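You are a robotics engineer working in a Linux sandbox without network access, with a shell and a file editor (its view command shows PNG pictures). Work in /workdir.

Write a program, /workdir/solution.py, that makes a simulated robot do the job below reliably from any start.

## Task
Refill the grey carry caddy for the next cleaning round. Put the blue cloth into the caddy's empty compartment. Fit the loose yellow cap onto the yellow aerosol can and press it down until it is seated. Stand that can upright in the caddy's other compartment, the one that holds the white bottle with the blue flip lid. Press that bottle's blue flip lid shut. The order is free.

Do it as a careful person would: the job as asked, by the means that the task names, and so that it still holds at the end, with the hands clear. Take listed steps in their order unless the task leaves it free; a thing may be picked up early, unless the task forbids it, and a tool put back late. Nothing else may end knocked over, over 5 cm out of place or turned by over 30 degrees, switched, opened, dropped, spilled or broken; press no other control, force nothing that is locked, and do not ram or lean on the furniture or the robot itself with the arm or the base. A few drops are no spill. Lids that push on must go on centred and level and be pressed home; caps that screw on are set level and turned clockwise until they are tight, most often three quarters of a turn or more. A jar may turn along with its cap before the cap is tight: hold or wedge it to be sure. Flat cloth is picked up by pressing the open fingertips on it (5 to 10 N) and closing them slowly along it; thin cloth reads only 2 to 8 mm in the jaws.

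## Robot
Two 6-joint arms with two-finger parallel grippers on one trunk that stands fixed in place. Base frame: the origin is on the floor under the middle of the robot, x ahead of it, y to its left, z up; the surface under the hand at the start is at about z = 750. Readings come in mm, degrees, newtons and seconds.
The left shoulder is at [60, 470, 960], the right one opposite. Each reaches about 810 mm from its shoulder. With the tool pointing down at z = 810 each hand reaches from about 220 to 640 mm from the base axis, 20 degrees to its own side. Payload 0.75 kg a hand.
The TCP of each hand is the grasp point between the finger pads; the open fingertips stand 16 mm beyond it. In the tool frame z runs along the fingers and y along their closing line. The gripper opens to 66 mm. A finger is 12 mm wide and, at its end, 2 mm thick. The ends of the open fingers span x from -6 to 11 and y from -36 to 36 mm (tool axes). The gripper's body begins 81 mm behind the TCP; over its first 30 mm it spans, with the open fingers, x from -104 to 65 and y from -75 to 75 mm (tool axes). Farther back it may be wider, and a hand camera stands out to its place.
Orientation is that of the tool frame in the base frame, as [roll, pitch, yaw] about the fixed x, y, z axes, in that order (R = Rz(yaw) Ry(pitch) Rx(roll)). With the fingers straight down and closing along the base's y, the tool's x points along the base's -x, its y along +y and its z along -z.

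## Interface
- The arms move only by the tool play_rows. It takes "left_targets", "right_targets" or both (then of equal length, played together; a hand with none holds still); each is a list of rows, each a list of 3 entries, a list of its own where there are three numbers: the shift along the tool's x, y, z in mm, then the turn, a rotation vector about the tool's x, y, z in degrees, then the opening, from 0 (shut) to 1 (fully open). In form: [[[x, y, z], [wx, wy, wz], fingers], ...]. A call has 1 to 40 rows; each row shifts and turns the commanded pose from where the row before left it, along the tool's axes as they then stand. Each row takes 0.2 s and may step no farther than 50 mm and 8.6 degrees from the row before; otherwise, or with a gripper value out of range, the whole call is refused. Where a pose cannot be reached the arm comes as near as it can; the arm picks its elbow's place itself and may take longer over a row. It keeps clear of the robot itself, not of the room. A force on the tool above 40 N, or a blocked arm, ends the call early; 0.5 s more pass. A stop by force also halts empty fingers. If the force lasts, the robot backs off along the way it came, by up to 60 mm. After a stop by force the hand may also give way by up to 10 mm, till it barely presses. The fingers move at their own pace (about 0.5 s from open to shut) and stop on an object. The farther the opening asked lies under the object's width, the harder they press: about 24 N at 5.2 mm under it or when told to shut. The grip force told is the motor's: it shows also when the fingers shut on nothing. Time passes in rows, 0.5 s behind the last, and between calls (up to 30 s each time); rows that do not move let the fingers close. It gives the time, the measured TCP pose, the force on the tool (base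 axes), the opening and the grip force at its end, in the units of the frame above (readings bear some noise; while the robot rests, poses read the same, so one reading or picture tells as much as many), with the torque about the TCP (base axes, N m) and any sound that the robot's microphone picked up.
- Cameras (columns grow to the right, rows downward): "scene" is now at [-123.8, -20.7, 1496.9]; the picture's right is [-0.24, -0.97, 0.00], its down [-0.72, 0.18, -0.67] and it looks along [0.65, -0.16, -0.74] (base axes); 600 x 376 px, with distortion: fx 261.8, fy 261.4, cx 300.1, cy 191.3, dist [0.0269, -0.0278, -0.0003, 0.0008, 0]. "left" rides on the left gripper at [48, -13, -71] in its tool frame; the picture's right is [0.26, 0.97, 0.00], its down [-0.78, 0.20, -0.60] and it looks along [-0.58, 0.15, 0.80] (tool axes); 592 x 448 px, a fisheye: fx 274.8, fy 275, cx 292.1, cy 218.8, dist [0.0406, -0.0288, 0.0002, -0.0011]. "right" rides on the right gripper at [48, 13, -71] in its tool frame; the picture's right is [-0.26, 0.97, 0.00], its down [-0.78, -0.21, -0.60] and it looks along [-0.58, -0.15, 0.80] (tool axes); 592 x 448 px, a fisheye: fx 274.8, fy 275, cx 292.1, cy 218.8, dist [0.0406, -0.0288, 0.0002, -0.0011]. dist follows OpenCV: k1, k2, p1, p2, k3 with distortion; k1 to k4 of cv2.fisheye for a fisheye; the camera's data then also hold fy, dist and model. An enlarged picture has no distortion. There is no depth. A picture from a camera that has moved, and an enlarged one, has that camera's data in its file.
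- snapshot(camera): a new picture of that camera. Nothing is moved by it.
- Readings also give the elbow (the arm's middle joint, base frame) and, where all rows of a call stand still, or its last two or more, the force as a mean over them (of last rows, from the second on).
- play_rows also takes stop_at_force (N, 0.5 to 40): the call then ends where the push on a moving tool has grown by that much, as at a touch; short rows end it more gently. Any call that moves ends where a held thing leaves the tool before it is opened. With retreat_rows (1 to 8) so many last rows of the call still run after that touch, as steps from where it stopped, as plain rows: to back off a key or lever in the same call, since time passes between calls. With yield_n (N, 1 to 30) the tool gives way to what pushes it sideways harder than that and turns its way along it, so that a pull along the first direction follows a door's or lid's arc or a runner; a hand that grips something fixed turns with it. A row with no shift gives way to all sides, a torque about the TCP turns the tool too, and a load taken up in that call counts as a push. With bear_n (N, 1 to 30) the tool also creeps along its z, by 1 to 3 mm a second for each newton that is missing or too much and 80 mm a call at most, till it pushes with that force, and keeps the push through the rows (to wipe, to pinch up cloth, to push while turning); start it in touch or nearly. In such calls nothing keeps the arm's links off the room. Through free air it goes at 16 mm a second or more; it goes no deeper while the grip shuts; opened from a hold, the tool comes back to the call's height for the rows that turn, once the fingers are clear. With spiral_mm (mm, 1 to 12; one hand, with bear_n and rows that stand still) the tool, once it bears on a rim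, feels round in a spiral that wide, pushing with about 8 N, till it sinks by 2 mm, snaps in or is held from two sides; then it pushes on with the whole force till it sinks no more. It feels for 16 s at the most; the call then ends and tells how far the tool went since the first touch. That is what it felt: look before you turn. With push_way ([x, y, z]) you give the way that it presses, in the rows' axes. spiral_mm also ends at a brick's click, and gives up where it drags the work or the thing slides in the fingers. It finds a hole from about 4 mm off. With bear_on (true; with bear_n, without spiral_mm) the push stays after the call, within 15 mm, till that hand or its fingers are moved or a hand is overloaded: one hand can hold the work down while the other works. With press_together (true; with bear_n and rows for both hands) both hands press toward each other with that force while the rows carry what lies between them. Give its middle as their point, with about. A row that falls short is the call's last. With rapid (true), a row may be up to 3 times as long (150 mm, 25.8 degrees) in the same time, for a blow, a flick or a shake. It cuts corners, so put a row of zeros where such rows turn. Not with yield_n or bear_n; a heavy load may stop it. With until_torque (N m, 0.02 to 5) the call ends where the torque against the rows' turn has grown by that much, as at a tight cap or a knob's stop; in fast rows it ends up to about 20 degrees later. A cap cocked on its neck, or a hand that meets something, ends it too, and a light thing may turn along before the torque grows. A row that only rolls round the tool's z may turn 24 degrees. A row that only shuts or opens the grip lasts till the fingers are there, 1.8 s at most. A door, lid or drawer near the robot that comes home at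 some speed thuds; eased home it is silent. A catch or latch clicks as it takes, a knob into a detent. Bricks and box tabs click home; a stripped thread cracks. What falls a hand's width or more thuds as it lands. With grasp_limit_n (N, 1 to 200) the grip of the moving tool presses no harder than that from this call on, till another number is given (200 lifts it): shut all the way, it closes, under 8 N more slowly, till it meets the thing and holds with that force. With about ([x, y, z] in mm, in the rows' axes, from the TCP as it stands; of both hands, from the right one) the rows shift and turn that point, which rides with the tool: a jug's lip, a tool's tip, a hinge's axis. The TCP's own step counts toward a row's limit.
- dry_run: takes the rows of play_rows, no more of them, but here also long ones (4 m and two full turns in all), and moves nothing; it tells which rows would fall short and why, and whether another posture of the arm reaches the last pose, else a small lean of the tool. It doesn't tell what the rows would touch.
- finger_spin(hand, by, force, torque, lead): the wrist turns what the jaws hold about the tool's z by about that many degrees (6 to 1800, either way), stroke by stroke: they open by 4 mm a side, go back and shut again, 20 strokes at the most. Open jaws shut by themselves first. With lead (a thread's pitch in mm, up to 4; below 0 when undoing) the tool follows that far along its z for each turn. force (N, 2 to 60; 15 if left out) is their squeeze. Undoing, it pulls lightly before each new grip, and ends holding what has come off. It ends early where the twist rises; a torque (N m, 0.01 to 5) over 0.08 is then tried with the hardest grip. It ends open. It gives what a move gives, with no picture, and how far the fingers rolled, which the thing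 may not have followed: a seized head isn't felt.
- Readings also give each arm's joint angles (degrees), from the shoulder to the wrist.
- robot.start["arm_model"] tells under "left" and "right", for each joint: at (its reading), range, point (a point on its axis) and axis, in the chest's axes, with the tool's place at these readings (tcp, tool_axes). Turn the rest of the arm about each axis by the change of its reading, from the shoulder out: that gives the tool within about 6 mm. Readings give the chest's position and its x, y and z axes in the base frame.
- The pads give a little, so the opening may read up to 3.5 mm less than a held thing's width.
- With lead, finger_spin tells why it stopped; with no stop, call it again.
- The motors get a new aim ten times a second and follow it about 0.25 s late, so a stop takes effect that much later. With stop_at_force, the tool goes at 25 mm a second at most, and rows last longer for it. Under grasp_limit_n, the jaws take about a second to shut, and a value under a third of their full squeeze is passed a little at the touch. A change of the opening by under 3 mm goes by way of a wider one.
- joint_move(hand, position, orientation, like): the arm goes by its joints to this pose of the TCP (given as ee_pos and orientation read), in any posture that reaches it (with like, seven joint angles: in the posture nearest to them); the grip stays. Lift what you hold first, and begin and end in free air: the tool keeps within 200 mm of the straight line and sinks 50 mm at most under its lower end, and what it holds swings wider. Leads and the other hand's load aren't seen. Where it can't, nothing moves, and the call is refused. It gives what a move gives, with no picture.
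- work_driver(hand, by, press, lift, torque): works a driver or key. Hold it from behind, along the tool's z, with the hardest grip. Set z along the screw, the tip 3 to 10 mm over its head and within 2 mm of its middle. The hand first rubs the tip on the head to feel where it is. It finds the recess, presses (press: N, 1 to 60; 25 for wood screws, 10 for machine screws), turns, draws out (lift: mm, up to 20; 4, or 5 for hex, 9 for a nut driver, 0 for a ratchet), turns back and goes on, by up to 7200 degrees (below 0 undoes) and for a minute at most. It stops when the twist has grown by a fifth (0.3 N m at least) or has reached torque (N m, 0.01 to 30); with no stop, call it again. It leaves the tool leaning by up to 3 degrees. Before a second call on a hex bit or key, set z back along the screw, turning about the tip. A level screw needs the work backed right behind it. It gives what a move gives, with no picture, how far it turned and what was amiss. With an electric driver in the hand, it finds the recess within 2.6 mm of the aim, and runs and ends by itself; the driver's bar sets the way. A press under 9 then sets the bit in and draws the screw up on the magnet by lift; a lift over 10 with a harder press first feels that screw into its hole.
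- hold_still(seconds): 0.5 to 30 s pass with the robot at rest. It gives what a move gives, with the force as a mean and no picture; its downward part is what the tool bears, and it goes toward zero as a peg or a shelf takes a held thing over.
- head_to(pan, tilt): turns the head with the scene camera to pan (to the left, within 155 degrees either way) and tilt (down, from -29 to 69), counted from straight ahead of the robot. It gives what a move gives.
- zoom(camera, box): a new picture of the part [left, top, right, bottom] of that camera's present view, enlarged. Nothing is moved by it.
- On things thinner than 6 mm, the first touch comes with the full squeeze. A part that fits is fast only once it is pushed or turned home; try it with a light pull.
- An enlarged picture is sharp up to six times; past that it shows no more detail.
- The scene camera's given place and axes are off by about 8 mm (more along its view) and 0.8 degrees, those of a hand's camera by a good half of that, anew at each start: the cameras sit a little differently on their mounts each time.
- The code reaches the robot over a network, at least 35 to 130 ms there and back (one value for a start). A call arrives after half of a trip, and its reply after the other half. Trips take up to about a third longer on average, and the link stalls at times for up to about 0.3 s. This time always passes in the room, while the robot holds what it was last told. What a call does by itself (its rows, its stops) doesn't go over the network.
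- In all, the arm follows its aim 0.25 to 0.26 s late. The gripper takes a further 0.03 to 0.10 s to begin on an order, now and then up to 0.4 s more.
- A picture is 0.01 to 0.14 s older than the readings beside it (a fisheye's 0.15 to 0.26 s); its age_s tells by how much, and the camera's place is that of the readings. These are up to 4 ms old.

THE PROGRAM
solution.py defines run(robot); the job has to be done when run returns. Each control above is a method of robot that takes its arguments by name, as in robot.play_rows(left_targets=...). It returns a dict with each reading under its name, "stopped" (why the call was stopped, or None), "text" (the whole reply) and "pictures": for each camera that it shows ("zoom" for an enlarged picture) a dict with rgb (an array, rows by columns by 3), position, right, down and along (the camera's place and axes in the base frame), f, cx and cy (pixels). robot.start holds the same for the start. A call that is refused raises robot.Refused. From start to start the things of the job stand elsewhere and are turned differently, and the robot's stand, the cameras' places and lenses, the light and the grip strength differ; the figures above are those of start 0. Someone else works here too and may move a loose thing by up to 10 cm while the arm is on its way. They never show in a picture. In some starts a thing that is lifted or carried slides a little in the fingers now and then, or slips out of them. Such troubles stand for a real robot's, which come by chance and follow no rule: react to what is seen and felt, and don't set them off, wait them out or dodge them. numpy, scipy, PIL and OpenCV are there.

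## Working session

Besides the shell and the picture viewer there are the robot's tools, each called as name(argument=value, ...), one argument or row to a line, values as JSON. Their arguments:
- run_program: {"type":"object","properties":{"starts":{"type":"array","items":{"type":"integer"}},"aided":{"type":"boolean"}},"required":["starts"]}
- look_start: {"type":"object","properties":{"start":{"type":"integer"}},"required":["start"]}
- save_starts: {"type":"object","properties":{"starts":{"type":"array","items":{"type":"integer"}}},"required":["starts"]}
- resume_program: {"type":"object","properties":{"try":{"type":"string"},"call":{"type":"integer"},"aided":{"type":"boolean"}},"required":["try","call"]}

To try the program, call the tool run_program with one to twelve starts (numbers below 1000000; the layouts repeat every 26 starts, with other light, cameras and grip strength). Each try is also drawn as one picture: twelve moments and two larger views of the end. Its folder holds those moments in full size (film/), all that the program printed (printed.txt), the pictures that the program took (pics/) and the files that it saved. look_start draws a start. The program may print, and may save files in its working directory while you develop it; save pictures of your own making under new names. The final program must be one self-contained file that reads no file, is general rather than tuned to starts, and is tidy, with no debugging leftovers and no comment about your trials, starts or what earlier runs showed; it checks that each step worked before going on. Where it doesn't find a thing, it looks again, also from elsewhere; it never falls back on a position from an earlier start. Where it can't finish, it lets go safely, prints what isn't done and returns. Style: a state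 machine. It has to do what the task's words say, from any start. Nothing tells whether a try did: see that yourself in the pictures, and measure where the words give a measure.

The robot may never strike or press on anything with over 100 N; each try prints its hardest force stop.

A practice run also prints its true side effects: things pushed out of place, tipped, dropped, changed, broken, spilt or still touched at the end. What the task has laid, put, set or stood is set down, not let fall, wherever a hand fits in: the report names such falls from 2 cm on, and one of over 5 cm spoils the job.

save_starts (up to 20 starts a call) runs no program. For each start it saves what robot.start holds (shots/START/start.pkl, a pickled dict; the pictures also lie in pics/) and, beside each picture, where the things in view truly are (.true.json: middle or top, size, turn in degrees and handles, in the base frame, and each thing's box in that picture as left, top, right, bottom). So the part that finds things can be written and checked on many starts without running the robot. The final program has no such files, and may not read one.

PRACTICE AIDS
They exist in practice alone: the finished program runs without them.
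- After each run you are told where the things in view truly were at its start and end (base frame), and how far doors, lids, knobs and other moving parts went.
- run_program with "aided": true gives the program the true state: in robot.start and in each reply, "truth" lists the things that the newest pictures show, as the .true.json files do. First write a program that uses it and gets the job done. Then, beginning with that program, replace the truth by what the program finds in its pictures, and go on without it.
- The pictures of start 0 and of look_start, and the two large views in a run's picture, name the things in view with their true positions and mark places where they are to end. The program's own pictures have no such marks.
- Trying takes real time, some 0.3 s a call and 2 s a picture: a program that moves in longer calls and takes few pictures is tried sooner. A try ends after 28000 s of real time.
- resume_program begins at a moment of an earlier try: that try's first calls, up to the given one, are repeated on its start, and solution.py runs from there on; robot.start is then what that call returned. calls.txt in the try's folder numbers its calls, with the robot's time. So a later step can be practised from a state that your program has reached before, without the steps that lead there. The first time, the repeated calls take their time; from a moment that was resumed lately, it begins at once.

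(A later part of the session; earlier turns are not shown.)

```bash
cd /workdir && ls && wc -l src/*.py && cat build.sh && cat src/a_geometry.py src/b_fit.py
```

```text
bak
build.sh
exp1.py
exp2.py
exp3.py
exp4.py
exp5.py
exp6.py
exp7.py
exp8.py
pics
runs
shots
solution.py
src
start0
tools
view
  201 src/a_geometry.py
  162 src/b_fit.py
  170 src/c_models.py
  198 src/d_find.py
  284 src/e_robot.py
   78 src/f_plan.py
  164 src/g_job.py
  443 src/h_job.py
  101 src/z_dev.py
 1801 total
#!/bin/bash
# build.sh [final | dev | experiment.py]
cd /workdir
case "$1" in
  final) cat src/[a-y]_*.py > solution.py;;
  dev) cat src/[a-y]_*.py src/z_dev.py > solution.py;;
  *) cat src/[a-y]_*.py "$1" src/z_dev.py > solution.py;;
esac
python3 -c "import ast;ast.parse(open('/workdir/solution.py').read())"
from contextlib import suppress

import cv2
import numpy as np
from scipy.spatial import cKDTree
from scipy.spatial.transform import Rotation

AHEAD, LEFT, UP = np.eye(3)
TABLE_Z = 750.0


# ---------------------------------------------------------------- geometry

def vec(*values):
    return np.array(values, dtype=float)


def norm(v):
    return float(np.linalg.norm(v))


def unit(v):
    return v / np.maximum(np.linalg.norm(v, axis=-1, keepdims=True), 1e-9)


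def turn(rotvec):
    """Rotation matrix of a rotation vector in degrees."""
    return Rotation.from_rotvec(rotvec, degrees=True).as_matrix()


def turn_vector(matrix):
    return Rotation.from_matrix(matrix).as_rotvec(degrees=True)


def turn_onto(a, b):
    """Smallest rotation that takes direction a to direction b."""
    return turn(unit(np.cross(a, b)) * angle_between(a, b))


def angle_between(a, b):
    return float(np.degrees(np.arctan2(norm(np.cross(a, b)), np.dot(a, b))))


def heading(azimuth):
    return vec(np.cos(np.radians(azimuth)), np.sin(np.radians(azimuth)), 0.0)


def azimuth_of(v):
    return float(np.degrees(np.arctan2(v[1], v[0])))


def wrap(angle, period=360.0):
    return (angle + period / 2) % period - period / 2


def tool_axes(azimuth, tilt=0.0):
    """Fingers down, swung by `tilt` toward `azimuth`; the hand camera looks that way too."""
    return turn(UP * azimuth) @ turn(vec(0, -tilt, 0)) @ np.diag([-1.0, 1.0, -1.0])


def rest_axes(axis):
    """The axes of a round thing that rests on its foot, side or head, whichever is nearest to this axis."""
    return turn(UP * azimuth_of(axis)) @ turn(LEFT * 90 * round(angle_between(axis, UP) / 90))


class Pose:
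    """A place `p` and axes `R` (columns)."""

    def __init__(self, p, R=None):
        self.p = np.array(p, dtype=float)
        self.R = np.eye(3) if R is None else np.array(R, dtype=float)

    def __matmul__(self, other):
        return Pose(self.place(other.p), self.R @ other.R)

    def inverse(self):
        return Pose(-self.R.T @ self.p, self.R.T)

    def place(self, points):
        return np.asarray(points, dtype=float) @ self.R.T + self.p

    def local(self, points):
        return (np.asarray(points, dtype=float) - self.p) @ self.R

    def shifted(self, shift):
        return Pose(self.p + shift, self.R)

    @property
    def axis(self):
        return self.R[:, 2]

    @property
    def yaw(self):
        return azimuth_of(self.R[:, 0])


def turned_about(point, rotation):
    """The motion that turns everything about this point."""
    return Pose(point - rotation @ point, rotation)


# ---------------------------------------------------------------- pictures

class Lens:
    """Maps points in a camera's axes to pixels."""

    def __init__(self, picture):
        self.model, self.dist = picture.get("model"), picture.get("dist")
        self.focal = vec(picture["f"], picture.get("fy", picture["f"]))
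        self.centre = vec(picture["cx"], picture["cy"])
        self.size = vec(*np.shape(picture["rgb"])[1::-1])

    def project(self, points):
        x, y, z = np.moveaxis(points, -1, 0)
        k = self.dist
        if self.model == "fisheye":
            r = np.hypot(x, y) + 1e-9
            t = np.minimum(np.arctan2(r, z), 1.4)
            scale = t * (1 + k[0] * t ** 2 + k[1] * t ** 4 + k[2] * t ** 6 + k[3] * t ** 8) / r
            a, b = x * scale, y * scale
        else:
            a, b = x / np.maximum(z, 1e-3), y / np.maximum(z, 1e-3)
            if self.model is not None:
                r2 = np.minimum(a * a + b * b, 2.2)
                scale = 1 + k[0] * r2 + k[1] * r2 ** 2 + k[4] * r2 ** 3
                a, b = (a * scale + 2 * k[2] * a * b + k[3] * (r2 + 2 * a * a),
                        b * scale + 2 * k[3] * a * b + k[2] * (r2 + 2 * b * b))
        return np.stack([a, b], axis=-1) * self.focal + self.centre


def camera_pose(picture):
    u, _, v = np.linalg.svd(np.array([picture[k] for k in ("right", "down", "along")], dtype=float).T)
    return Pose(picture["position"], u @ v)


class View:
    """A picture, freed of its colour cast, with the pose of its camera and the cones in which that is blind."""

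    def __init__(self, picture, cast=1.0, pose=None, blind=()):
        self.lens, self.blind = Lens(picture), blind
        self.pose = camera_pose(picture) if pose is None else pose
        self.rgb = cv2.GaussianBlur(np.asarray(picture["rgb"], dtype=np.float32) / np.float32(cast), (0, 0), 0.7)
        self.usable = np.ones(self.rgb.shape[:2], dtype=np.uint8)
        if self.lens.model == "fisheye":
            rows, columns = np.indices(self.usable.shape)
            self.usable[np.hypot(columns - picture["cx"], rows - picture["cy"]) > 1.09 * picture["f"]] = 0

    def project(self, points):
        return self.lens.project(self.pose.local(points))

    def sample(self, points):
        """Colours at these points, and whether each lies in the usable part of the picture."""
        uv = np.clip(self.project(points), -9.0, 9999.0).astype(np.float32)
        flat = uv.reshape(-1, 2)
        padded = np.pad(flat, ((0, -len(flat) % 512), (0, 0))).reshape(-1, 512, 2)
        colour = cv2.remap(self.rgb, padded, None, cv2.INTER_LINEAR, borderMode=cv2.BORDER_REPLICATE)
        seen = cv2.remap(self.usable, padded, None, cv2.INTER_NEAREST)
        seen = seen.ravel()[:len(flat)].reshape(uv.shape[:-1]) > 0
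        for planes in self.blind:
            seen &= (unit(self.pose.local(points)) @ planes.T).max(axis=-1) > 0.008
        return colour.reshape(-1, 3)[:len(flat)].reshape(uv.shape[:-1] + (3,)), seen


def shadow(points):
    """The planes that bound what a convex thing hides from a camera, in whose axes its points are given."""
    rays = unit(points)
    corners = rays[cv2.convexHull((rays[:, :2] / rays[:, 2:]).astype(np.float32), returnPoints=False).ravel()]
    normals = unit(np.cross(corners, np.roll(corners, 1, axis=0)))
    return -normals * np.sign(normals @ rays.mean(axis=0))[:, None]


def colour_cast(picture):
    """The colour that grey things have in this picture."""
    pixels = cv2.blur(np.asarray(picture["rgb"], dtype=np.float32), (3, 3)).reshape(-1, 3)
    top = pixels.max(axis=1)
    grey = pixels[(top > 70) & (top < 245) & (top - pixels.min(axis=1) < 0.38 * top)]
    return np.median(grey / grey.mean(axis=1, keepdims=True), axis=0) if len(grey) > 500 else np.ones(3)


def ramp(value, low, high):
    return np.clip((value - low) / (high - low), 0.0, 1.0)


def yellowness(rgb):
    r, g, b = np.moveaxis(rgb, -1, 0)
    return ramp((np.minimum(r, g) - b) / (np.maximum(r, g) + 12.0), 0.15, 0.6)


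def blueness(rgb):
    """The deep blue of the bottle's collar and lid."""
    r, g, b = np.moveaxis(rgb, -1, 0)
    return ramp((b - r) / (b + 8.0), 0.2, 0.5) * ramp((b - g) / (b + 8.0), 0.26, 0.36)


def is_cloth(rgb):
    r, g, b = np.moveaxis(rgb, -1, 0)
    return (b > 25) & (r < 0.64 * b) & (g > 0.645 * b) & (g < 0.85 * b)


def brightness(rgb):
    return np.log(rgb.mean(axis=-1) + 8.0)


# ---------------------------------------------------------------- fitting outlines to pictures

class Outline:
    """Edge points of a model: place, direction of the edge, and the side on which its colour fades."""

    def __init__(self, eye, parts):
        parts = [part for part in parts if len(part[1])]
        self.colour = np.concatenate([np.full(len(p), COLOURS.index(c)) for c, p, _, _ in parts])
        self.points = np.concatenate([p for _, p, _, _ in parts])
        self.along = unit(np.concatenate([np.broadcast_to(t, p.shape) for _, p, t, _ in parts]))
        outward = np.concatenate([np.broadcast_to(o, p.shape) for _, p, _, o in parts])
        across = unit(np.cross(self.points - eye, self.along))
        self.across = across * np.sign(np.sum(across * outward, axis=1))[:, None]


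def darkness(rgb):
    return np.clip(rgb.max(axis=-1), 0.0, 90.0) / -50.0


def contrast(rgb):
    """Marks edges that may show as any change of colour."""
    return np.zeros(rgb.shape[:-1], dtype=np.float32)


COLOURS = [yellowness, blueness, brightness, darkness, contrast]


def line(colour, start, end, outward, count):
    start, end = np.asarray(start, dtype=float), np.asarray(end, dtype=float)
    return colour, start + np.linspace(0, 1, count)[:, None] * (end - start), end - start, np.asarray(outward, float)


def arc(colour, radius, z, middle, half_angle, outward, count):
    """Part of a circle round the model's axis; `outward` is (radial, axial)."""
    a = middle + np.linspace(-half_angle, half_angle, count)
    radial = np.stack([np.cos(a), np.sin(a), 0 * a], axis=1)
    return colour, radial * radius + UP * z, np.cross(UP, radial), radial * outward[0] + UP * outward[1]


def facing(eye, radius):
    """Middle and half width of the side of a cylinder that faces the eye."""
    return np.arctan2(eye[1], eye[0]), np.arccos(min(radius / max(np.hypot(eye[0], eye[1]), 1e-6), 1.0))


def cylinder_sides(colour, eye, radius, low, high, count, taper=0.0):
    """Both silhouette lines of a cylinder whose radius shrinks by `taper` for each mm of height."""
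    middle, half = facing(eye, radius - taper * eye[2])
    if half < 0.2:
        return []
    sides = [heading(np.degrees(middle + s * half)) for s in (-1, 1)]
    return [line(colour, side * (radius - taper * low) + UP * low, side * (radius - taper * high) + UP * high,
                 side, count) for side in sides]


def rounded_edge(colour, eye, radius, top, fillet, count, slopes=(0.1, 1.7)):
    """Silhouette of a cylinder's rounded top edge, where its surface faces upward by an angle within `slopes`."""
    a = np.arctan2(eye[1], eye[0]) + np.pi + np.linspace(-np.pi, np.pi, count, endpoint=False)
    radial = np.stack([np.cos(a), np.sin(a), 0 * a], axis=1)
    core = radial * (radius - fillet) + UP * (top - fillet)
    out, up = np.sum((eye - core) * radial, axis=1), (eye - core)[:, 2]
    slope = np.arctan2(up, out) - np.where(up > 0, 1, -1) * np.arccos(np.minimum(fillet / np.hypot(out, up), 1.0))
    keep = (slope > slopes[0]) & (slope < slopes[1])
    normal = radial * np.cos(slope)[:, None] + UP * np.sin(slope)[:, None]
    return colour, (core + normal * fillet)[keep], np.cross(UP, radial)[keep], normal[keep]


def channels(outline, rgb):
    """Each edge point's own colour measure; the first axis of `rgb` runs over the points."""
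    values = np.zeros(rgb.shape[:-1], dtype=np.float32)
    for index in np.unique(outline.colour):
        values[outline.colour == index] = COLOURS[index](rgb[outline.colour == index])
    return values


def find_edges(view, pose, outline, reach):
    """Offset (mm) and strength of the model's edge near each outline point, and which points are in view."""
    points, across, along = pose.place(outline.points), outline.across @ pose.R.T, outline.along @ pose.R.T
    pixel = 1.0 / np.maximum(np.linalg.norm(view.project(points + across) - view.project(points), axis=1), 1e-3)
    step = np.maximum(0.75 * pixel, reach / 14.0)
    ticks = np.arange(-17, 18)
    grid = (points[:, None, None] + (step[:, None] * ticks)[..., None, None] * across[:, None, None]
            + (step[:, None, None, None] * vec(-2, 0, 2)[:, None]) * along[:, None, None])
    rgb, seen = view.sample(grid)
    rgb, seen = rgb.mean(axis=2), seen.all(axis=2)
    values = channels(outline, rgb)
    fall = (values[:, :-4] + values[:, 1:-3] - values[:, 3:-1] - values[:, 4:]) / 2
    change = np.linalg.norm(np.sqrt(rgb[:, 1:-3] + 4) - np.sqrt(rgb[:, 3:-1] + 4), axis=2)
    fall = np.where((outline.colour == COLOURS.index(contrast))[:, None], 0.15 * change, fall)
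    fall = np.where(seen[:, :-4] & seen[:, 4:], np.maximum(fall, 0.0), 0.0)
    response = np.sqrt(fall) * change
    distance = ticks[2:-2] * step[:, None] / np.maximum(reach, 2.5 * step)[:, None]
    best = 1 + np.argmax((response * np.exp(-distance ** 2) * (np.abs(distance) < 1.2))[:, 1:-1], axis=1)
    rows = np.arange(len(best))
    before, peak, after = (response[rows, best + i] for i in (-1, 0, 1))
    offset = (ticks[2:-2][best] + np.clip(0.5 * (after - before) / np.maximum(2 * peak - before - after, 1e-6), -1, 1))
    strength = np.where(peak >= np.maximum(before, after), fall[rows, best], 0.0)
    return offset * step, strength, seen[:, 14:21].all(axis=1), pixel


class Fit:
    """A fitted pose, the share of its visible outline that the pictures confirm, and the share that is visible."""

    def __init__(self, pose, support, visible):
        self.pose, self.support, self.visible = pose, support, visible


def refine(views, model, pose, spread, reaches=(5, 4, 3, 2, 1.5, 1), prior=None):
    """Fits the model's outline to edges; `spread` is the prior's freedom (x, y, z in mm, three turns in degrees)."""
    prior = pose if prior is None else prior
    support = visible = 0.0
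    for reach in reaches:
        found = []
        for view in views:
            eye = pose.local(view.pose.p)
            outline = Outline(eye, model(eye))
            offset, strength, seen, pixel = find_edges(view, pose, outline, reach)
            arm, across = outline.points @ pose.R.T, outline.across @ pose.R.T
            found.append((np.hstack([across, np.radians(np.cross(arm, across))]), offset,
                          np.clip(strength / 0.12 - 0.3, 0.0, 1.0) * seen, seen, pixel))
        jacobian, offset, weight, seen, pixel = (np.concatenate(column) for column in zip(*found))
        noise = np.maximum(0.8 * pixel, 0.2)
        drift = np.concatenate([pose.p - prior.p, turn_vector(pose.R @ prior.R.T)])
        stiffness = np.diag(1.0 / np.asarray(spread, dtype=float) ** 2)
        move = np.zeros(6)
        for width in (1.2, 0.9, 0.7, 0.5, 0.5):
            error = (offset - jacobian @ move) / np.maximum(width * reach, 2.5 * noise)
            w = weight * np.maximum(1 - error ** 2, 0.0) ** 2 / (3 * noise) ** 2
            move = np.linalg.solve((jacobian.T * w) @ jacobian + stiffness, (jacobian.T * w) @ offset - stiffness @ drift)
        pose = Pose(pose.p + move[:3], turn(move[3:]) @ pose.R)
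        agrees = (np.abs(offset - jacobian @ move) < np.maximum(2 * noise, 0.7)) & (weight > 0.5)
        support, visible = agrees.sum() / max(seen.sum(), 0.3 * len(seen)), seen.mean()
    return Fit(pose, support, visible)


def outline_scores(view, model, pose, shifts, width, ceiling=0.6):
    """How well the colours fall off across the outline when the model is moved by each of the shifts."""
    eye = pose.local(view.pose.p)
    outline = Outline(eye, model(eye))
    points, across = pose.place(outline.points), outline.across @ pose.R.T * width
    inner, seen = view.sample((points - across)[:, None] + shifts)
    outer, seen_too = view.sample((points + across)[:, None] + shifts)
    fall = np.clip(channels(outline, inner) - channels(outline, outer), -0.3 * ceiling, ceiling) / ceiling
    change = 0.4 * ramp(np.linalg.norm(np.sqrt(inner + 4) - np.sqrt(outer + 4), axis=2), 0.3, 2.5)
    fall = np.where((outline.colour == COLOURS.index(contrast))[:, None], change, fall)
    seen &= seen_too
    return (fall * seen).sum(axis=0) / np.maximum(seen.sum(axis=0), 0.6 * len(points))


def level_grid(radius, step):
    ticks = np.arange(-round(radius / step), round(radius / step) + 1) * float(step)
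    return np.array([(x, y, 0.0) for x in ticks for y in ticks])


def peaks(scores, places, count, apart):
    """Indices of the best scores whose places lie well apart."""
    scores, chosen = scores.copy(), []
    while len(chosen) < count and scores.max() > 0:
        chosen.append(int(np.argmax(scores)))
        scores[np.linalg.norm(places - places[chosen[-1]], axis=1) < apart] = 0
    return chosen
```

```bash
cd /workdir && cat src/c_models.py src/d_find.py
```

```text
# ---------------------------------------------------------------- the things' shapes (mm)

CAP_RADIUS, CAP_HEIGHT, CAP_FILLET, CAP_TAPER, CAP_WALL = 28.5, 51.8, 4.3, 0.029, 1.4
CAN_RADIUS, CAN_HEIGHT, CAP_SEAT = 27.8, 195.4, 164.2
DOME_TOP, DOME_FILLET, RING_RADIUS, RING_TOP, NOZZLE_RADIUS, FOOT_RADIUS = 189.8, 33.5, 16.5, 184.1, 7.9, 28.3
LABEL_LOW, LABEL_HIGH, LABEL_BAND = 3.4, 162.7, 16.0
CADDY_HALF_LENGTH, CADDY_HALF_WIDTH, CADDY_CORNER = 180.0, 129.7, 34.3
RIM_HEIGHT, RIM_BAND, CADDY_FLOOR, WALL_SLOPE, COMPARTMENT_X = 119.0, 6.0, 4.5, 0.138, 58.5
HANDLE_HEIGHT, HANDLE_HALF_LENGTH, DIVIDER_HALF, DIVIDER_SLOPE = 211.4, 99.5, 5.4, 1.25
COLLAR_RADIUS, COLLAR_HEIGHT, COLLAR_TOP = 19.8, 12.8, 209.3
HINGE_X, HINGE_Z, LID_RADIUS, LID_THICKNESS, LID_LOW = 20.0, 2.2, 19.7, 7.9, -1.4
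TIP = vec(3.0, -1.2, 16.0)


def finger_edges(gap, side):
    """A fingertip's corners (inner front, inner rear, outer front) and the ways its long edges run."""
    front = TIP + vec(5.04, side * gap / 2, 0)
    return (front, front - vec(10.08, 0, 0), front + vec(0, side * 1.4, 0),
            vec(0.197, side * 0.451, -1), vec(-0.348, side * 0.096, -1))


def fingers_model(gap):
    """The open fingers as the hand's own camera sees them, in the tool frame."""
    parts = []
    for side in (-1, 1):
        front, rear, outer, front_run, rear_run = finger_edges(gap, side)
        parts += [line(darkness, outer + front_run, outer + 28 * front_run, (1, side, 0), 12),
                  line(darkness, 0.9 * front + 0.1 * rear, 0.1 * front + 0.9 * rear, (0, -side, 1), 10),
                  line(darkness, rear + rear_run, rear + 40 * rear_run, (-1, -side, 0), 12)]
    return lambda eye: parts


def finger_shadows(mount, gap):
    """For each finger, the planes (camera axes) that bound what it hides."""
    shadows = []
    for side in (-1, 1):
        front, rear, outer, front_run, rear_run = finger_edges(gap, side)
        inside = mount.local(front + 10 * (front_run + rear_run))
        edges = [(outer, outer + front_run), (front, rear), (rear, rear + rear_run)]
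        normals = unit(np.array([np.cross(*mount.local(edge)) for edge in edges]))
        shadows.append(-normals * np.sign(normals @ inside)[:, None])
    return shadows


def cap_shell(eye):
    """The cap's sides and closed end, from the middle of its open end."""
    wall = CAP_HEIGHT - CAP_FILLET
    return (cylinder_sides(yellowness, eye, CAP_RADIUS, 2, wall - 1, 14, CAP_TAPER)
            + [rounded_edge(yellowness, eye, CAP_RADIUS - CAP_TAPER * wall, CAP_HEIGHT, CAP_FILLET, 48)])


def cap_model(eye):
    """The loose cap; where its open end faces the eye, the inside shows darker than the rim."""
    middle, half = facing(eye, CAP_RADIUS)
    if eye[2] > 0:
        return cap_shell(eye) + [arc(yellowness, CAP_RADIUS, 0, middle, 0.93 * half, (0, -1), 22)]
    return cap_shell(eye) + [arc(yellowness, CAP_RADIUS, 0, middle + np.pi, 0.93 * (np.pi - half), (1, -1), 26),
                             arc(brightness, CAP_RADIUS - CAP_WALL, 0, middle, max(0.9 * half, 1), (-1, -1), 26)]


def can_body(eye):
    """The can's sides and foot, from the middle of its foot."""
    return (cylinder_sides(contrast, eye, CAN_RADIUS, LABEL_LOW, LABEL_HIGH - LABEL_BAND, 18)
            + [rounded_edge(contrast, eye, FOOT_RADIUS, 3.0, 1.5, 36, (-np.pi / 2, -0.05))])


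def can_model(eye):
    """The bare can, with its label's yellow upper end, its dome, ring and nozzle."""
    middle, half = facing(eye, CAN_RADIUS)
    return (can_body(eye) + cylinder_sides(yellowness, eye, CAN_RADIUS, LABEL_HIGH - LABEL_BAND + 2, LABEL_HIGH - 2, 4)
            + [arc(yellowness, CAN_RADIUS, LABEL_HIGH, middle, 0.85 * half, (0, 1), 26),
               rounded_edge(contrast, eye, CAN_RADIUS, DOME_TOP, DOME_FILLET, 48, (0.1, 0.8)),
               rounded_edge(brightness, eye, RING_RADIUS, RING_TOP, 0.5, 32, (-1.2, 0.8)),
               rounded_edge(brightness, eye, NOZZLE_RADIUS, CAN_HEIGHT, 1.5, 20)])


def seated_cap_model(eye):
    """The cap where it sits on the can; its lower edge shows only as a seam."""
    middle, half = facing(eye, CAP_RADIUS)
    seam = arc(contrast, CAP_RADIUS, CAP_SEAT, middle, 0.93 * half, (0, -1), 22)
    return placed(Pose(UP * CAP_SEAT), cap_shell, eye) + [seam]


def capped_can_model(eye):
    return can_body(eye) + seated_cap_model(eye)


def divider_height(y):
    return HANDLE_HEIGHT - DIVIDER_SLOPE * np.maximum(np.abs(y) - HANDLE_HALF_LENGTH, 0.0)


def caddy_model(eye):
    """The caddy, from the middle of its foot, its length along y: the light bands of its rim and divider."""
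    parts = []
    for sx in (-1, 1):
        for sy in (-1, 1):
            for inset, fade in ((RIM_BAND, -1), (0.0, 1)):
                x, y, radius = CADDY_HALF_WIDTH - inset, CADDY_HALF_LENGTH - inset, CADDY_CORNER - inset
                corner = vec(sx * (x - radius), sy * (y - radius), RIM_HEIGHT)
                colour = brightness if fade < 0 else contrast
                _, points, along, outward = arc(colour, radius, 0, np.arctan2(sy, sx), 0.6, (fade, 0), 4)
                parts += [line(colour, (sx * x, sy * 7, RIM_HEIGHT), (sx * x, corner[1], RIM_HEIGHT), (sx * fade, 0, 0), 12),
                          line(colour, (sx * 18, sy * y, RIM_HEIGHT), (corner[0], sy * y, RIM_HEIGHT), (0, sy * fade, 0), 9),
                          (colour, points + corner, along, outward)]
    parts = [unhidden(eye, part) for part in parts]
    near = np.sign(eye[0]) or 1.0
    for sy in (-1, 1):
        top = [vec(0, sy * y, divider_height(y)) for y in
               (5, HANDLE_HALF_LENGTH - 18, HANDLE_HALF_LENGTH + 12, CADDY_HALF_LENGTH - 14)]
        for sx in (-1, 1):
            colour, side = brightness if sx == near else contrast, vec(sx * DIVIDER_HALF, 0, 0)
            parts += [line(colour, top[0] + side, top[1] + side, side, 9),
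                      line(colour, top[2] + side, top[3] + side, side, 9)]
    return parts


def unhidden(eye, part):
    """The part without those of its points that the caddy's divider hides."""
    share = eye[0] / (eye[0] - part[1][:, 0] + 1e-6)
    crossing = eye + share[:, None] * (part[1] - eye)
    return thinned(part, (share < 0) | (share > 1) | (crossing[:, 2] > divider_height(crossing[:, 1]) + 10))


def thinned(part, keep):
    return (part[0], *(np.broadcast_to(column, part[1].shape)[keep] for column in part[1:]))


def plain_cylinder(colour, eye, radius, height, count):
    """Outer contour of a short cylinder that stands on z = 0."""
    middle, half = facing(eye, radius)
    near_z, far_z = (0.0, height) if eye[2] > height / 2 else (height, 0.0)
    parts = cylinder_sides(colour, eye, radius, 0.15 * height, 0.85 * height, 3)
    parts.append(arc(colour, radius, far_z, middle + np.pi, np.pi - half - 0.1, (1, 0.01 * (far_z - near_z)), count))
    if half > 0.3:
        parts.append(arc(colour, radius, near_z, middle, half - 0.1, (1, 0.01 * (near_z - far_z)), count * 2 // 3))
    return parts


def placed(pose, shape, eye):
    """The parts of `shape` when its frame lies at `pose` in the model's frame."""
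    return [(colour, pose.place(points), along @ pose.R.T, outward @ pose.R.T)
            for colour, points, along, outward in shape(pose.local(eye))]


def lid_pose(angle):
    """The flip lid's frame (middle of its lower edge) in the collar's frame."""
    return Pose(vec(HINGE_X, 0, HINGE_Z), turn(LEFT * angle)) @ Pose(vec(-HINGE_X, 0, LID_LOW))


def flip_top_model(angle):
    """The bottle's blue collar with its lid open by this angle, from the middle of its top; the hinge is toward +x."""
    discs = [(Pose(-UP * COLLAR_HEIGHT), COLLAR_RADIUS, COLLAR_HEIGHT), (lid_pose(angle), LID_RADIUS, LID_THICKNESS)]

    def model(eye):
        parts = []
        for (pose, radius, height), (other, other_radius, other_height) in (discs, discs[::-1]):
            for part in placed(pose, lambda e: plain_cylinder(blueness, e, radius, height, 24), eye):
                rays = other.local(part[1][:, None] + unit(part[1] - eye)[:, None] * np.arange(-60, 60, 1.5)[:, None])
                parts.append(thinned(part, cylinder_distance(rays, other_radius, other_height).min(axis=1) > 1.0))
        return parts
    return model


def cylinder_distance(points, radius, height):
    """How far the points lie from a cylinder that stands on z = 0 (below 0 inside it)."""
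    radial = np.hypot(points[..., 0], points[..., 1]) - radius
    axial = np.abs(points[..., 2] - height / 2) - height / 2
    return np.hypot(np.maximum(radial, 0), np.maximum(axial, 0)) + np.minimum(np.maximum(radial, axial), 0)


# ---------------------------------------------------------------- finding the things

LEVEL = (25, 25, 4, 0.7, 0.7, 10)
LEANING = (25, 25, 12, 3.5, 3.5, 10)
NEAR = (10, 10, 6, 1.5, 1.5, 4)
TIGHT = (8, 8, 4, 0.25, 0.25, 3)
HELD = (6, 6, 8, 4, 4, 4)
COARSE = (9, 7, 5, 4, 3, 2)
LID_ANGLES = (0, 8, 20, 40, 60, 80, 100, 120, 140)
STANDING, FALLEN = [UP], [-UP] + [heading(azimuth) for azimuth in range(0, 360, 15)]


class Shape:
    """A thing's outline model, the cylinder that holds it, and the support at which a fit counts as found."""

    def __init__(self, name, model, radius, low, high, support):
        self.name, self.model, self.radius, self.low, self.high, self.support = name, model, radius, low, high, support

    def extent(self, pose, margin=0.0):
        rim = np.array([heading(a) for a in range(0, 360, 20)]) * (self.radius + margin)
        return pose.place(np.concatenate([rim + UP * self.low, rim + UP * self.high, [UP * (self.high + min(margin, 12))]]))

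    def shown_by(self, fit):
        return fit.support >= self.support and fit.visible >= 0.3

    def resting(self, place, axis):
        """The pose in which it rests on the table with its middle over the place and its axis nearest to this one."""
        axes = rest_axes(axis)
        height = self.high / 2 if abs(axes[2, 2]) > 0.5 else self.radius
        return Pose(vec(*place[:2], TABLE_Z + height) - axes[:, 2] * self.high / 2, axes)

    def middle(self, pose):
        return pose.place(UP * self.high / 2)

    def obstacle(self, pose):
        return lambda points: cylinder_distance(pose.local(points) - UP * self.low, self.radius, self.high - self.low)


CAP = Shape("cap", cap_model, CAP_RADIUS, 0, CAP_HEIGHT, 0.55)
CAN = Shape("can", can_model, CAN_RADIUS, 0, CAN_HEIGHT, 0.48)
CAPPED_CAN = Shape("capped can", capped_can_model, CAP_RADIUS, 0, CAP_SEAT + CAP_HEIGHT, 0.55)
SEATED_CAP = Shape("seated cap", seated_cap_model, CAP_RADIUS, CAP_SEAT, CAP_SEAT + CAP_HEIGHT, 0.55)
BOTTLE = Shape("bottle", None, 42, -COLLAR_TOP, 10, None)
CADDY = Shape("caddy", caddy_model, 215, 90, 150, 0.5)


def flip_top(angle):
    return Shape("bottle's flip top", flip_top_model(angle), 45, -COLLAR_HEIGHT, 45, 0.55)


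def candidates(view, model, middle, radius, count, lean=(0, 0, 0)):
    """The likeliest poses of the model within `radius` of `middle`, at that height and turned like it, if the camera
    leans by this rotation vector."""
    places, scores, tile = [], [], min(40.0, radius)
    middle = turned_about(view.pose.p, turn(lean)) @ middle
    shifts = level_grid(tile, 4.0) @ turn(lean).T
    for centre in level_grid(radius - tile, 2 * tile) @ turn(lean).T:
        places.append(middle.p + centre + shifts)
        scores.append(outline_scores(view, model, middle.shifted(centre), shifts, 3.0))
    places, scores = np.concatenate(places), np.concatenate(scores)
    return [Pose(places[i], middle.R) for i in peaks(scores, places, count, 10.0)]


def ranked_fits(view, model, guesses, spread):
    """The distinct fits that grow from these guesses, the best first."""
    fits = sorted((refine([view], model, guess, spread, COARSE) for guess in guesses), key=lambda fit: -fit.support)
    return [fit for i, fit in enumerate(fits) if all(norm(fit.pose.p - better.pose.p) > 6 for better in fits[:i])]


def polished(view, model, guess, spread):
    """The best of the fits that start at the guess and a little to its sides, nearer and farther."""
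    across, _, along = view.pose.R.T
    ray = unit(guess.p - view.pose.p)
    depth = min(3.0 * spread[2], 0.02 * norm(guess.p - view.pose.p))
    shifts = [ray * depth * d + 4.0 * (across * a + np.cross(along, across) * b)
              for d in (0, -1, 1) for a, b in ((0, 0), (1, 0), (-1, 0), (0, 1), (0, -1))]
    return max((refine([view], model, guess.shifted(shift), spread, prior=guess) for shift in shifts),
               key=lambda fit: fit.support * min(fit.visible, 0.6))


def measure(camera, shape, guess, spread):
    """Fits the thing in a close picture of where it is thought to be."""
    return polished(camera.close(shape.extent(guess, 14)), shape.model, guess, spread)


def search(camera, shape, middles, radius, spread):
    """The thing's best fit within about `radius` of one of these poses, or None."""
    def worth(fit):
        return fit.support - (angle_between(fit.pose.axis, rest_axes(fit.pose.axis)[:, 2]) / 25) ** 2

    wide = camera.close(np.concatenate([shape.extent(middle, radius) for middle in middles]))
    guesses = [guess for middle in middles
               for guess in candidates(wide, shape.model, middle, radius, max(8 // len(middles), 1))]
    if spread is LEANING and len(middles) == 1:
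        for azimuth in range(0, 360, 60):
            guesses += candidates(wide, shape.model, middles[0], radius, 2, heading(azimuth) * 6)
    fits = []
    for rough in sorted(ranked_fits(wide, shape.model, guesses, spread), key=worth, reverse=True)[:3]:
        if rough.support > 0.6 * shape.support and all(worth(fit) < shape.support + 0.12 for fit in fits):
            fits += filter(shape.shown_by, [measure(camera, shape, rough.pose, spread)])
    return max(fits, key=worth, default=None)


def find(camera, shape, middle, radius, spread):
    """The thing's pose within about `radius` of `middle`, or None."""
    fit = search(camera, shape, [middle], radius, spread)
    return fit and fit.pose


def search_table(camera, shape, axes, place=(370, 230), radius=240):
    """The fit of a thing that rests on the table, left of the caddy, with its axis along one of these; or None.

    Only a thing that is in plain view is taken to have fallen over."""
    fit = search(camera, shape, [shape.resting(place, axis) for axis in axes], radius, camera.spread)
    return fit if fit and (axes is STANDING or (fit.visible > 0.7 and fit.support > shape.support + 0.07)) else None


def find_can(camera):
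    """The can's shape, capped or bare, and its pose; or None."""
    for axes in (STANDING, FALLEN):
        for shape in (CAPPED_CAN, CAN):
            fit = search_table(camera, shape, axes)
            if fit and (shape is CAN or SEATED_CAP.shown_by(measure(camera, SEATED_CAP, fit.pose, NEAR))):
                return shape, camera.on_table(shape, fit.pose)
    return None


def find_cap(camera):
    """The loose cap's pose, or None; its outline is much the same whichever way up it is, so all are compared."""
    standing = search_table(camera, CAP, STANDING)
    anyhow = standing or search_table(camera, CAP, FALLEN)
    fallen = anyhow and search_table(camera, CAP, FALLEN, CAP.middle(anyhow.pose), 24)
    fit = max(filter(None, (standing, fallen)), key=lambda fit: fit.support, default=None)
    return fit and camera.on_table(CAP, fit.pose)


def find_flip_top(camera, middle, radius, spread):
    """The pose of the bottle's collar within about `radius` of `middle` and the angle of its lid, or None."""
    wide = camera.close(flip_top(0).extent(middle, radius))
    rough = [fit for model in map(flip_top_model, (0, 60, 120))
             for fit in ranked_fits(wide, model, candidates(wide, model, middle, radius, 3), spread)]
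    if not rough:
        return None
    guess = max(rough, key=lambda fit: fit.support).pose
    view = camera.close(flip_top(0).extent(guess, 8))
    fits = {angle: refine([view], flip_top_model(angle), guess, spread, COARSE + (1.5, 1)) for angle in LID_ANGLES}
    angle = max(fits, key=lambda a: fits[a].support)
    return (fits[angle].pose, angle) if flip_top(angle).shown_by(fits[angle]) else None


def level_map(view, middle, yaw, half_x, half_y, step):
    """The picture laid out on the level plane through `middle`: points, colours, and which are in view."""
    x, y = np.meshgrid(np.arange(-half_x, half_x + 1, step), np.arange(-half_y, half_y + 1, step), indexing="ij")
    points = middle + x[..., None] * heading(yaw) + y[..., None] * heading(yaw + 90)
    return (points,) + view.sample(points)


def caddy_candidates(view, middle, radius, count):
    """Poses at which straight edges run where the caddy's four rims and its handle would be."""
    step, found = 3.0, []
    nx, ny = int(round((CADDY_HALF_WIDTH - 3) / step)), int(round((CADDY_HALF_LENGTH - 3) / step))
    for yaw in np.arange(-45.0, 45.1, 2.5):
        layers = []
        for height in (RIM_HEIGHT, HANDLE_HEIGHT):
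            points, rgb, seen = level_map(view, middle + UP * height, yaw, radius + 135, radius + 186, step)
            layers.append((brightness(rgb), seen))

        def lines(layer, axis, length, band):
            image, seen = layers[layer]
            smooth = cv2.blur(image, (7, 1) if axis == 0 else (1, 7))
            sides = np.stack([np.roll(smooth, band, axis), np.roll(smooth, -band, axis)])
            edge = np.clip((smooth - sides.min(axis=0)) / 0.12, 0, 1) * seen * np.roll(seen, band, axis)
            edge *= np.clip((smooth - sides.mean(axis=0)) / 0.06, 0, 1)
            size = int(length / step) | 1
            return cv2.blur(edge.astype(np.float32), (size, 1) if axis == 0 else (1, size), borderType=cv2.BORDER_CONSTANT)

        long_side, short_side, handle = lines(0, 0, 290, 2), lines(0, 1, 190, 2), lines(1, 0, 180, 3)
        parts = [np.roll(long_side, s * nx, 0) for s in (-1, 1)] + [np.roll(short_side, s * ny, 1) for s in (-1, 1)]
        parts = [cv2.dilate(part, np.ones((3, 3), np.uint8)) + 0.3 * part for part in parts + [handle]]
        score = np.prod(np.array(parts) + 0.15, axis=0)[nx:-nx, ny:-ny]
        best = np.unravel_index(np.argmax(score), score.shape)
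        place = points[nx:-nx, ny:-ny][best] - UP * HANDLE_HEIGHT
        found.append((float(score[best]), Pose(place, turn(UP * yaw))))
    return [pose for _, pose in sorted(found, key=lambda item: -item[0])[:count]]


def cloth_points(view, middle, yaw, half_x, half_y):
    """The places, 3 mm apart on the level plane through `middle`, at which patches of the cloth's colour show."""
    points, rgb, seen = level_map(view, middle, yaw, half_x, half_y, 3.0)
    mask = cv2.morphologyEx((is_cloth(rgb) & seen).astype(np.uint8), cv2.MORPH_OPEN, np.ones((3, 3), np.uint8))
    _, labels, stats, _ = cv2.connectedComponentsWithStats(mask)
    return points[(mask > 0) & (stats[labels, cv2.CC_STAT_AREA] > 30)]


def box_corners(middle, half_x, half_y, half_z=0.0):
    return np.array([middle + (x * half_x, y * half_y, z * half_z) for x in (-1, 1) for y in (-1, 1) for z in (-1, 1)])
```

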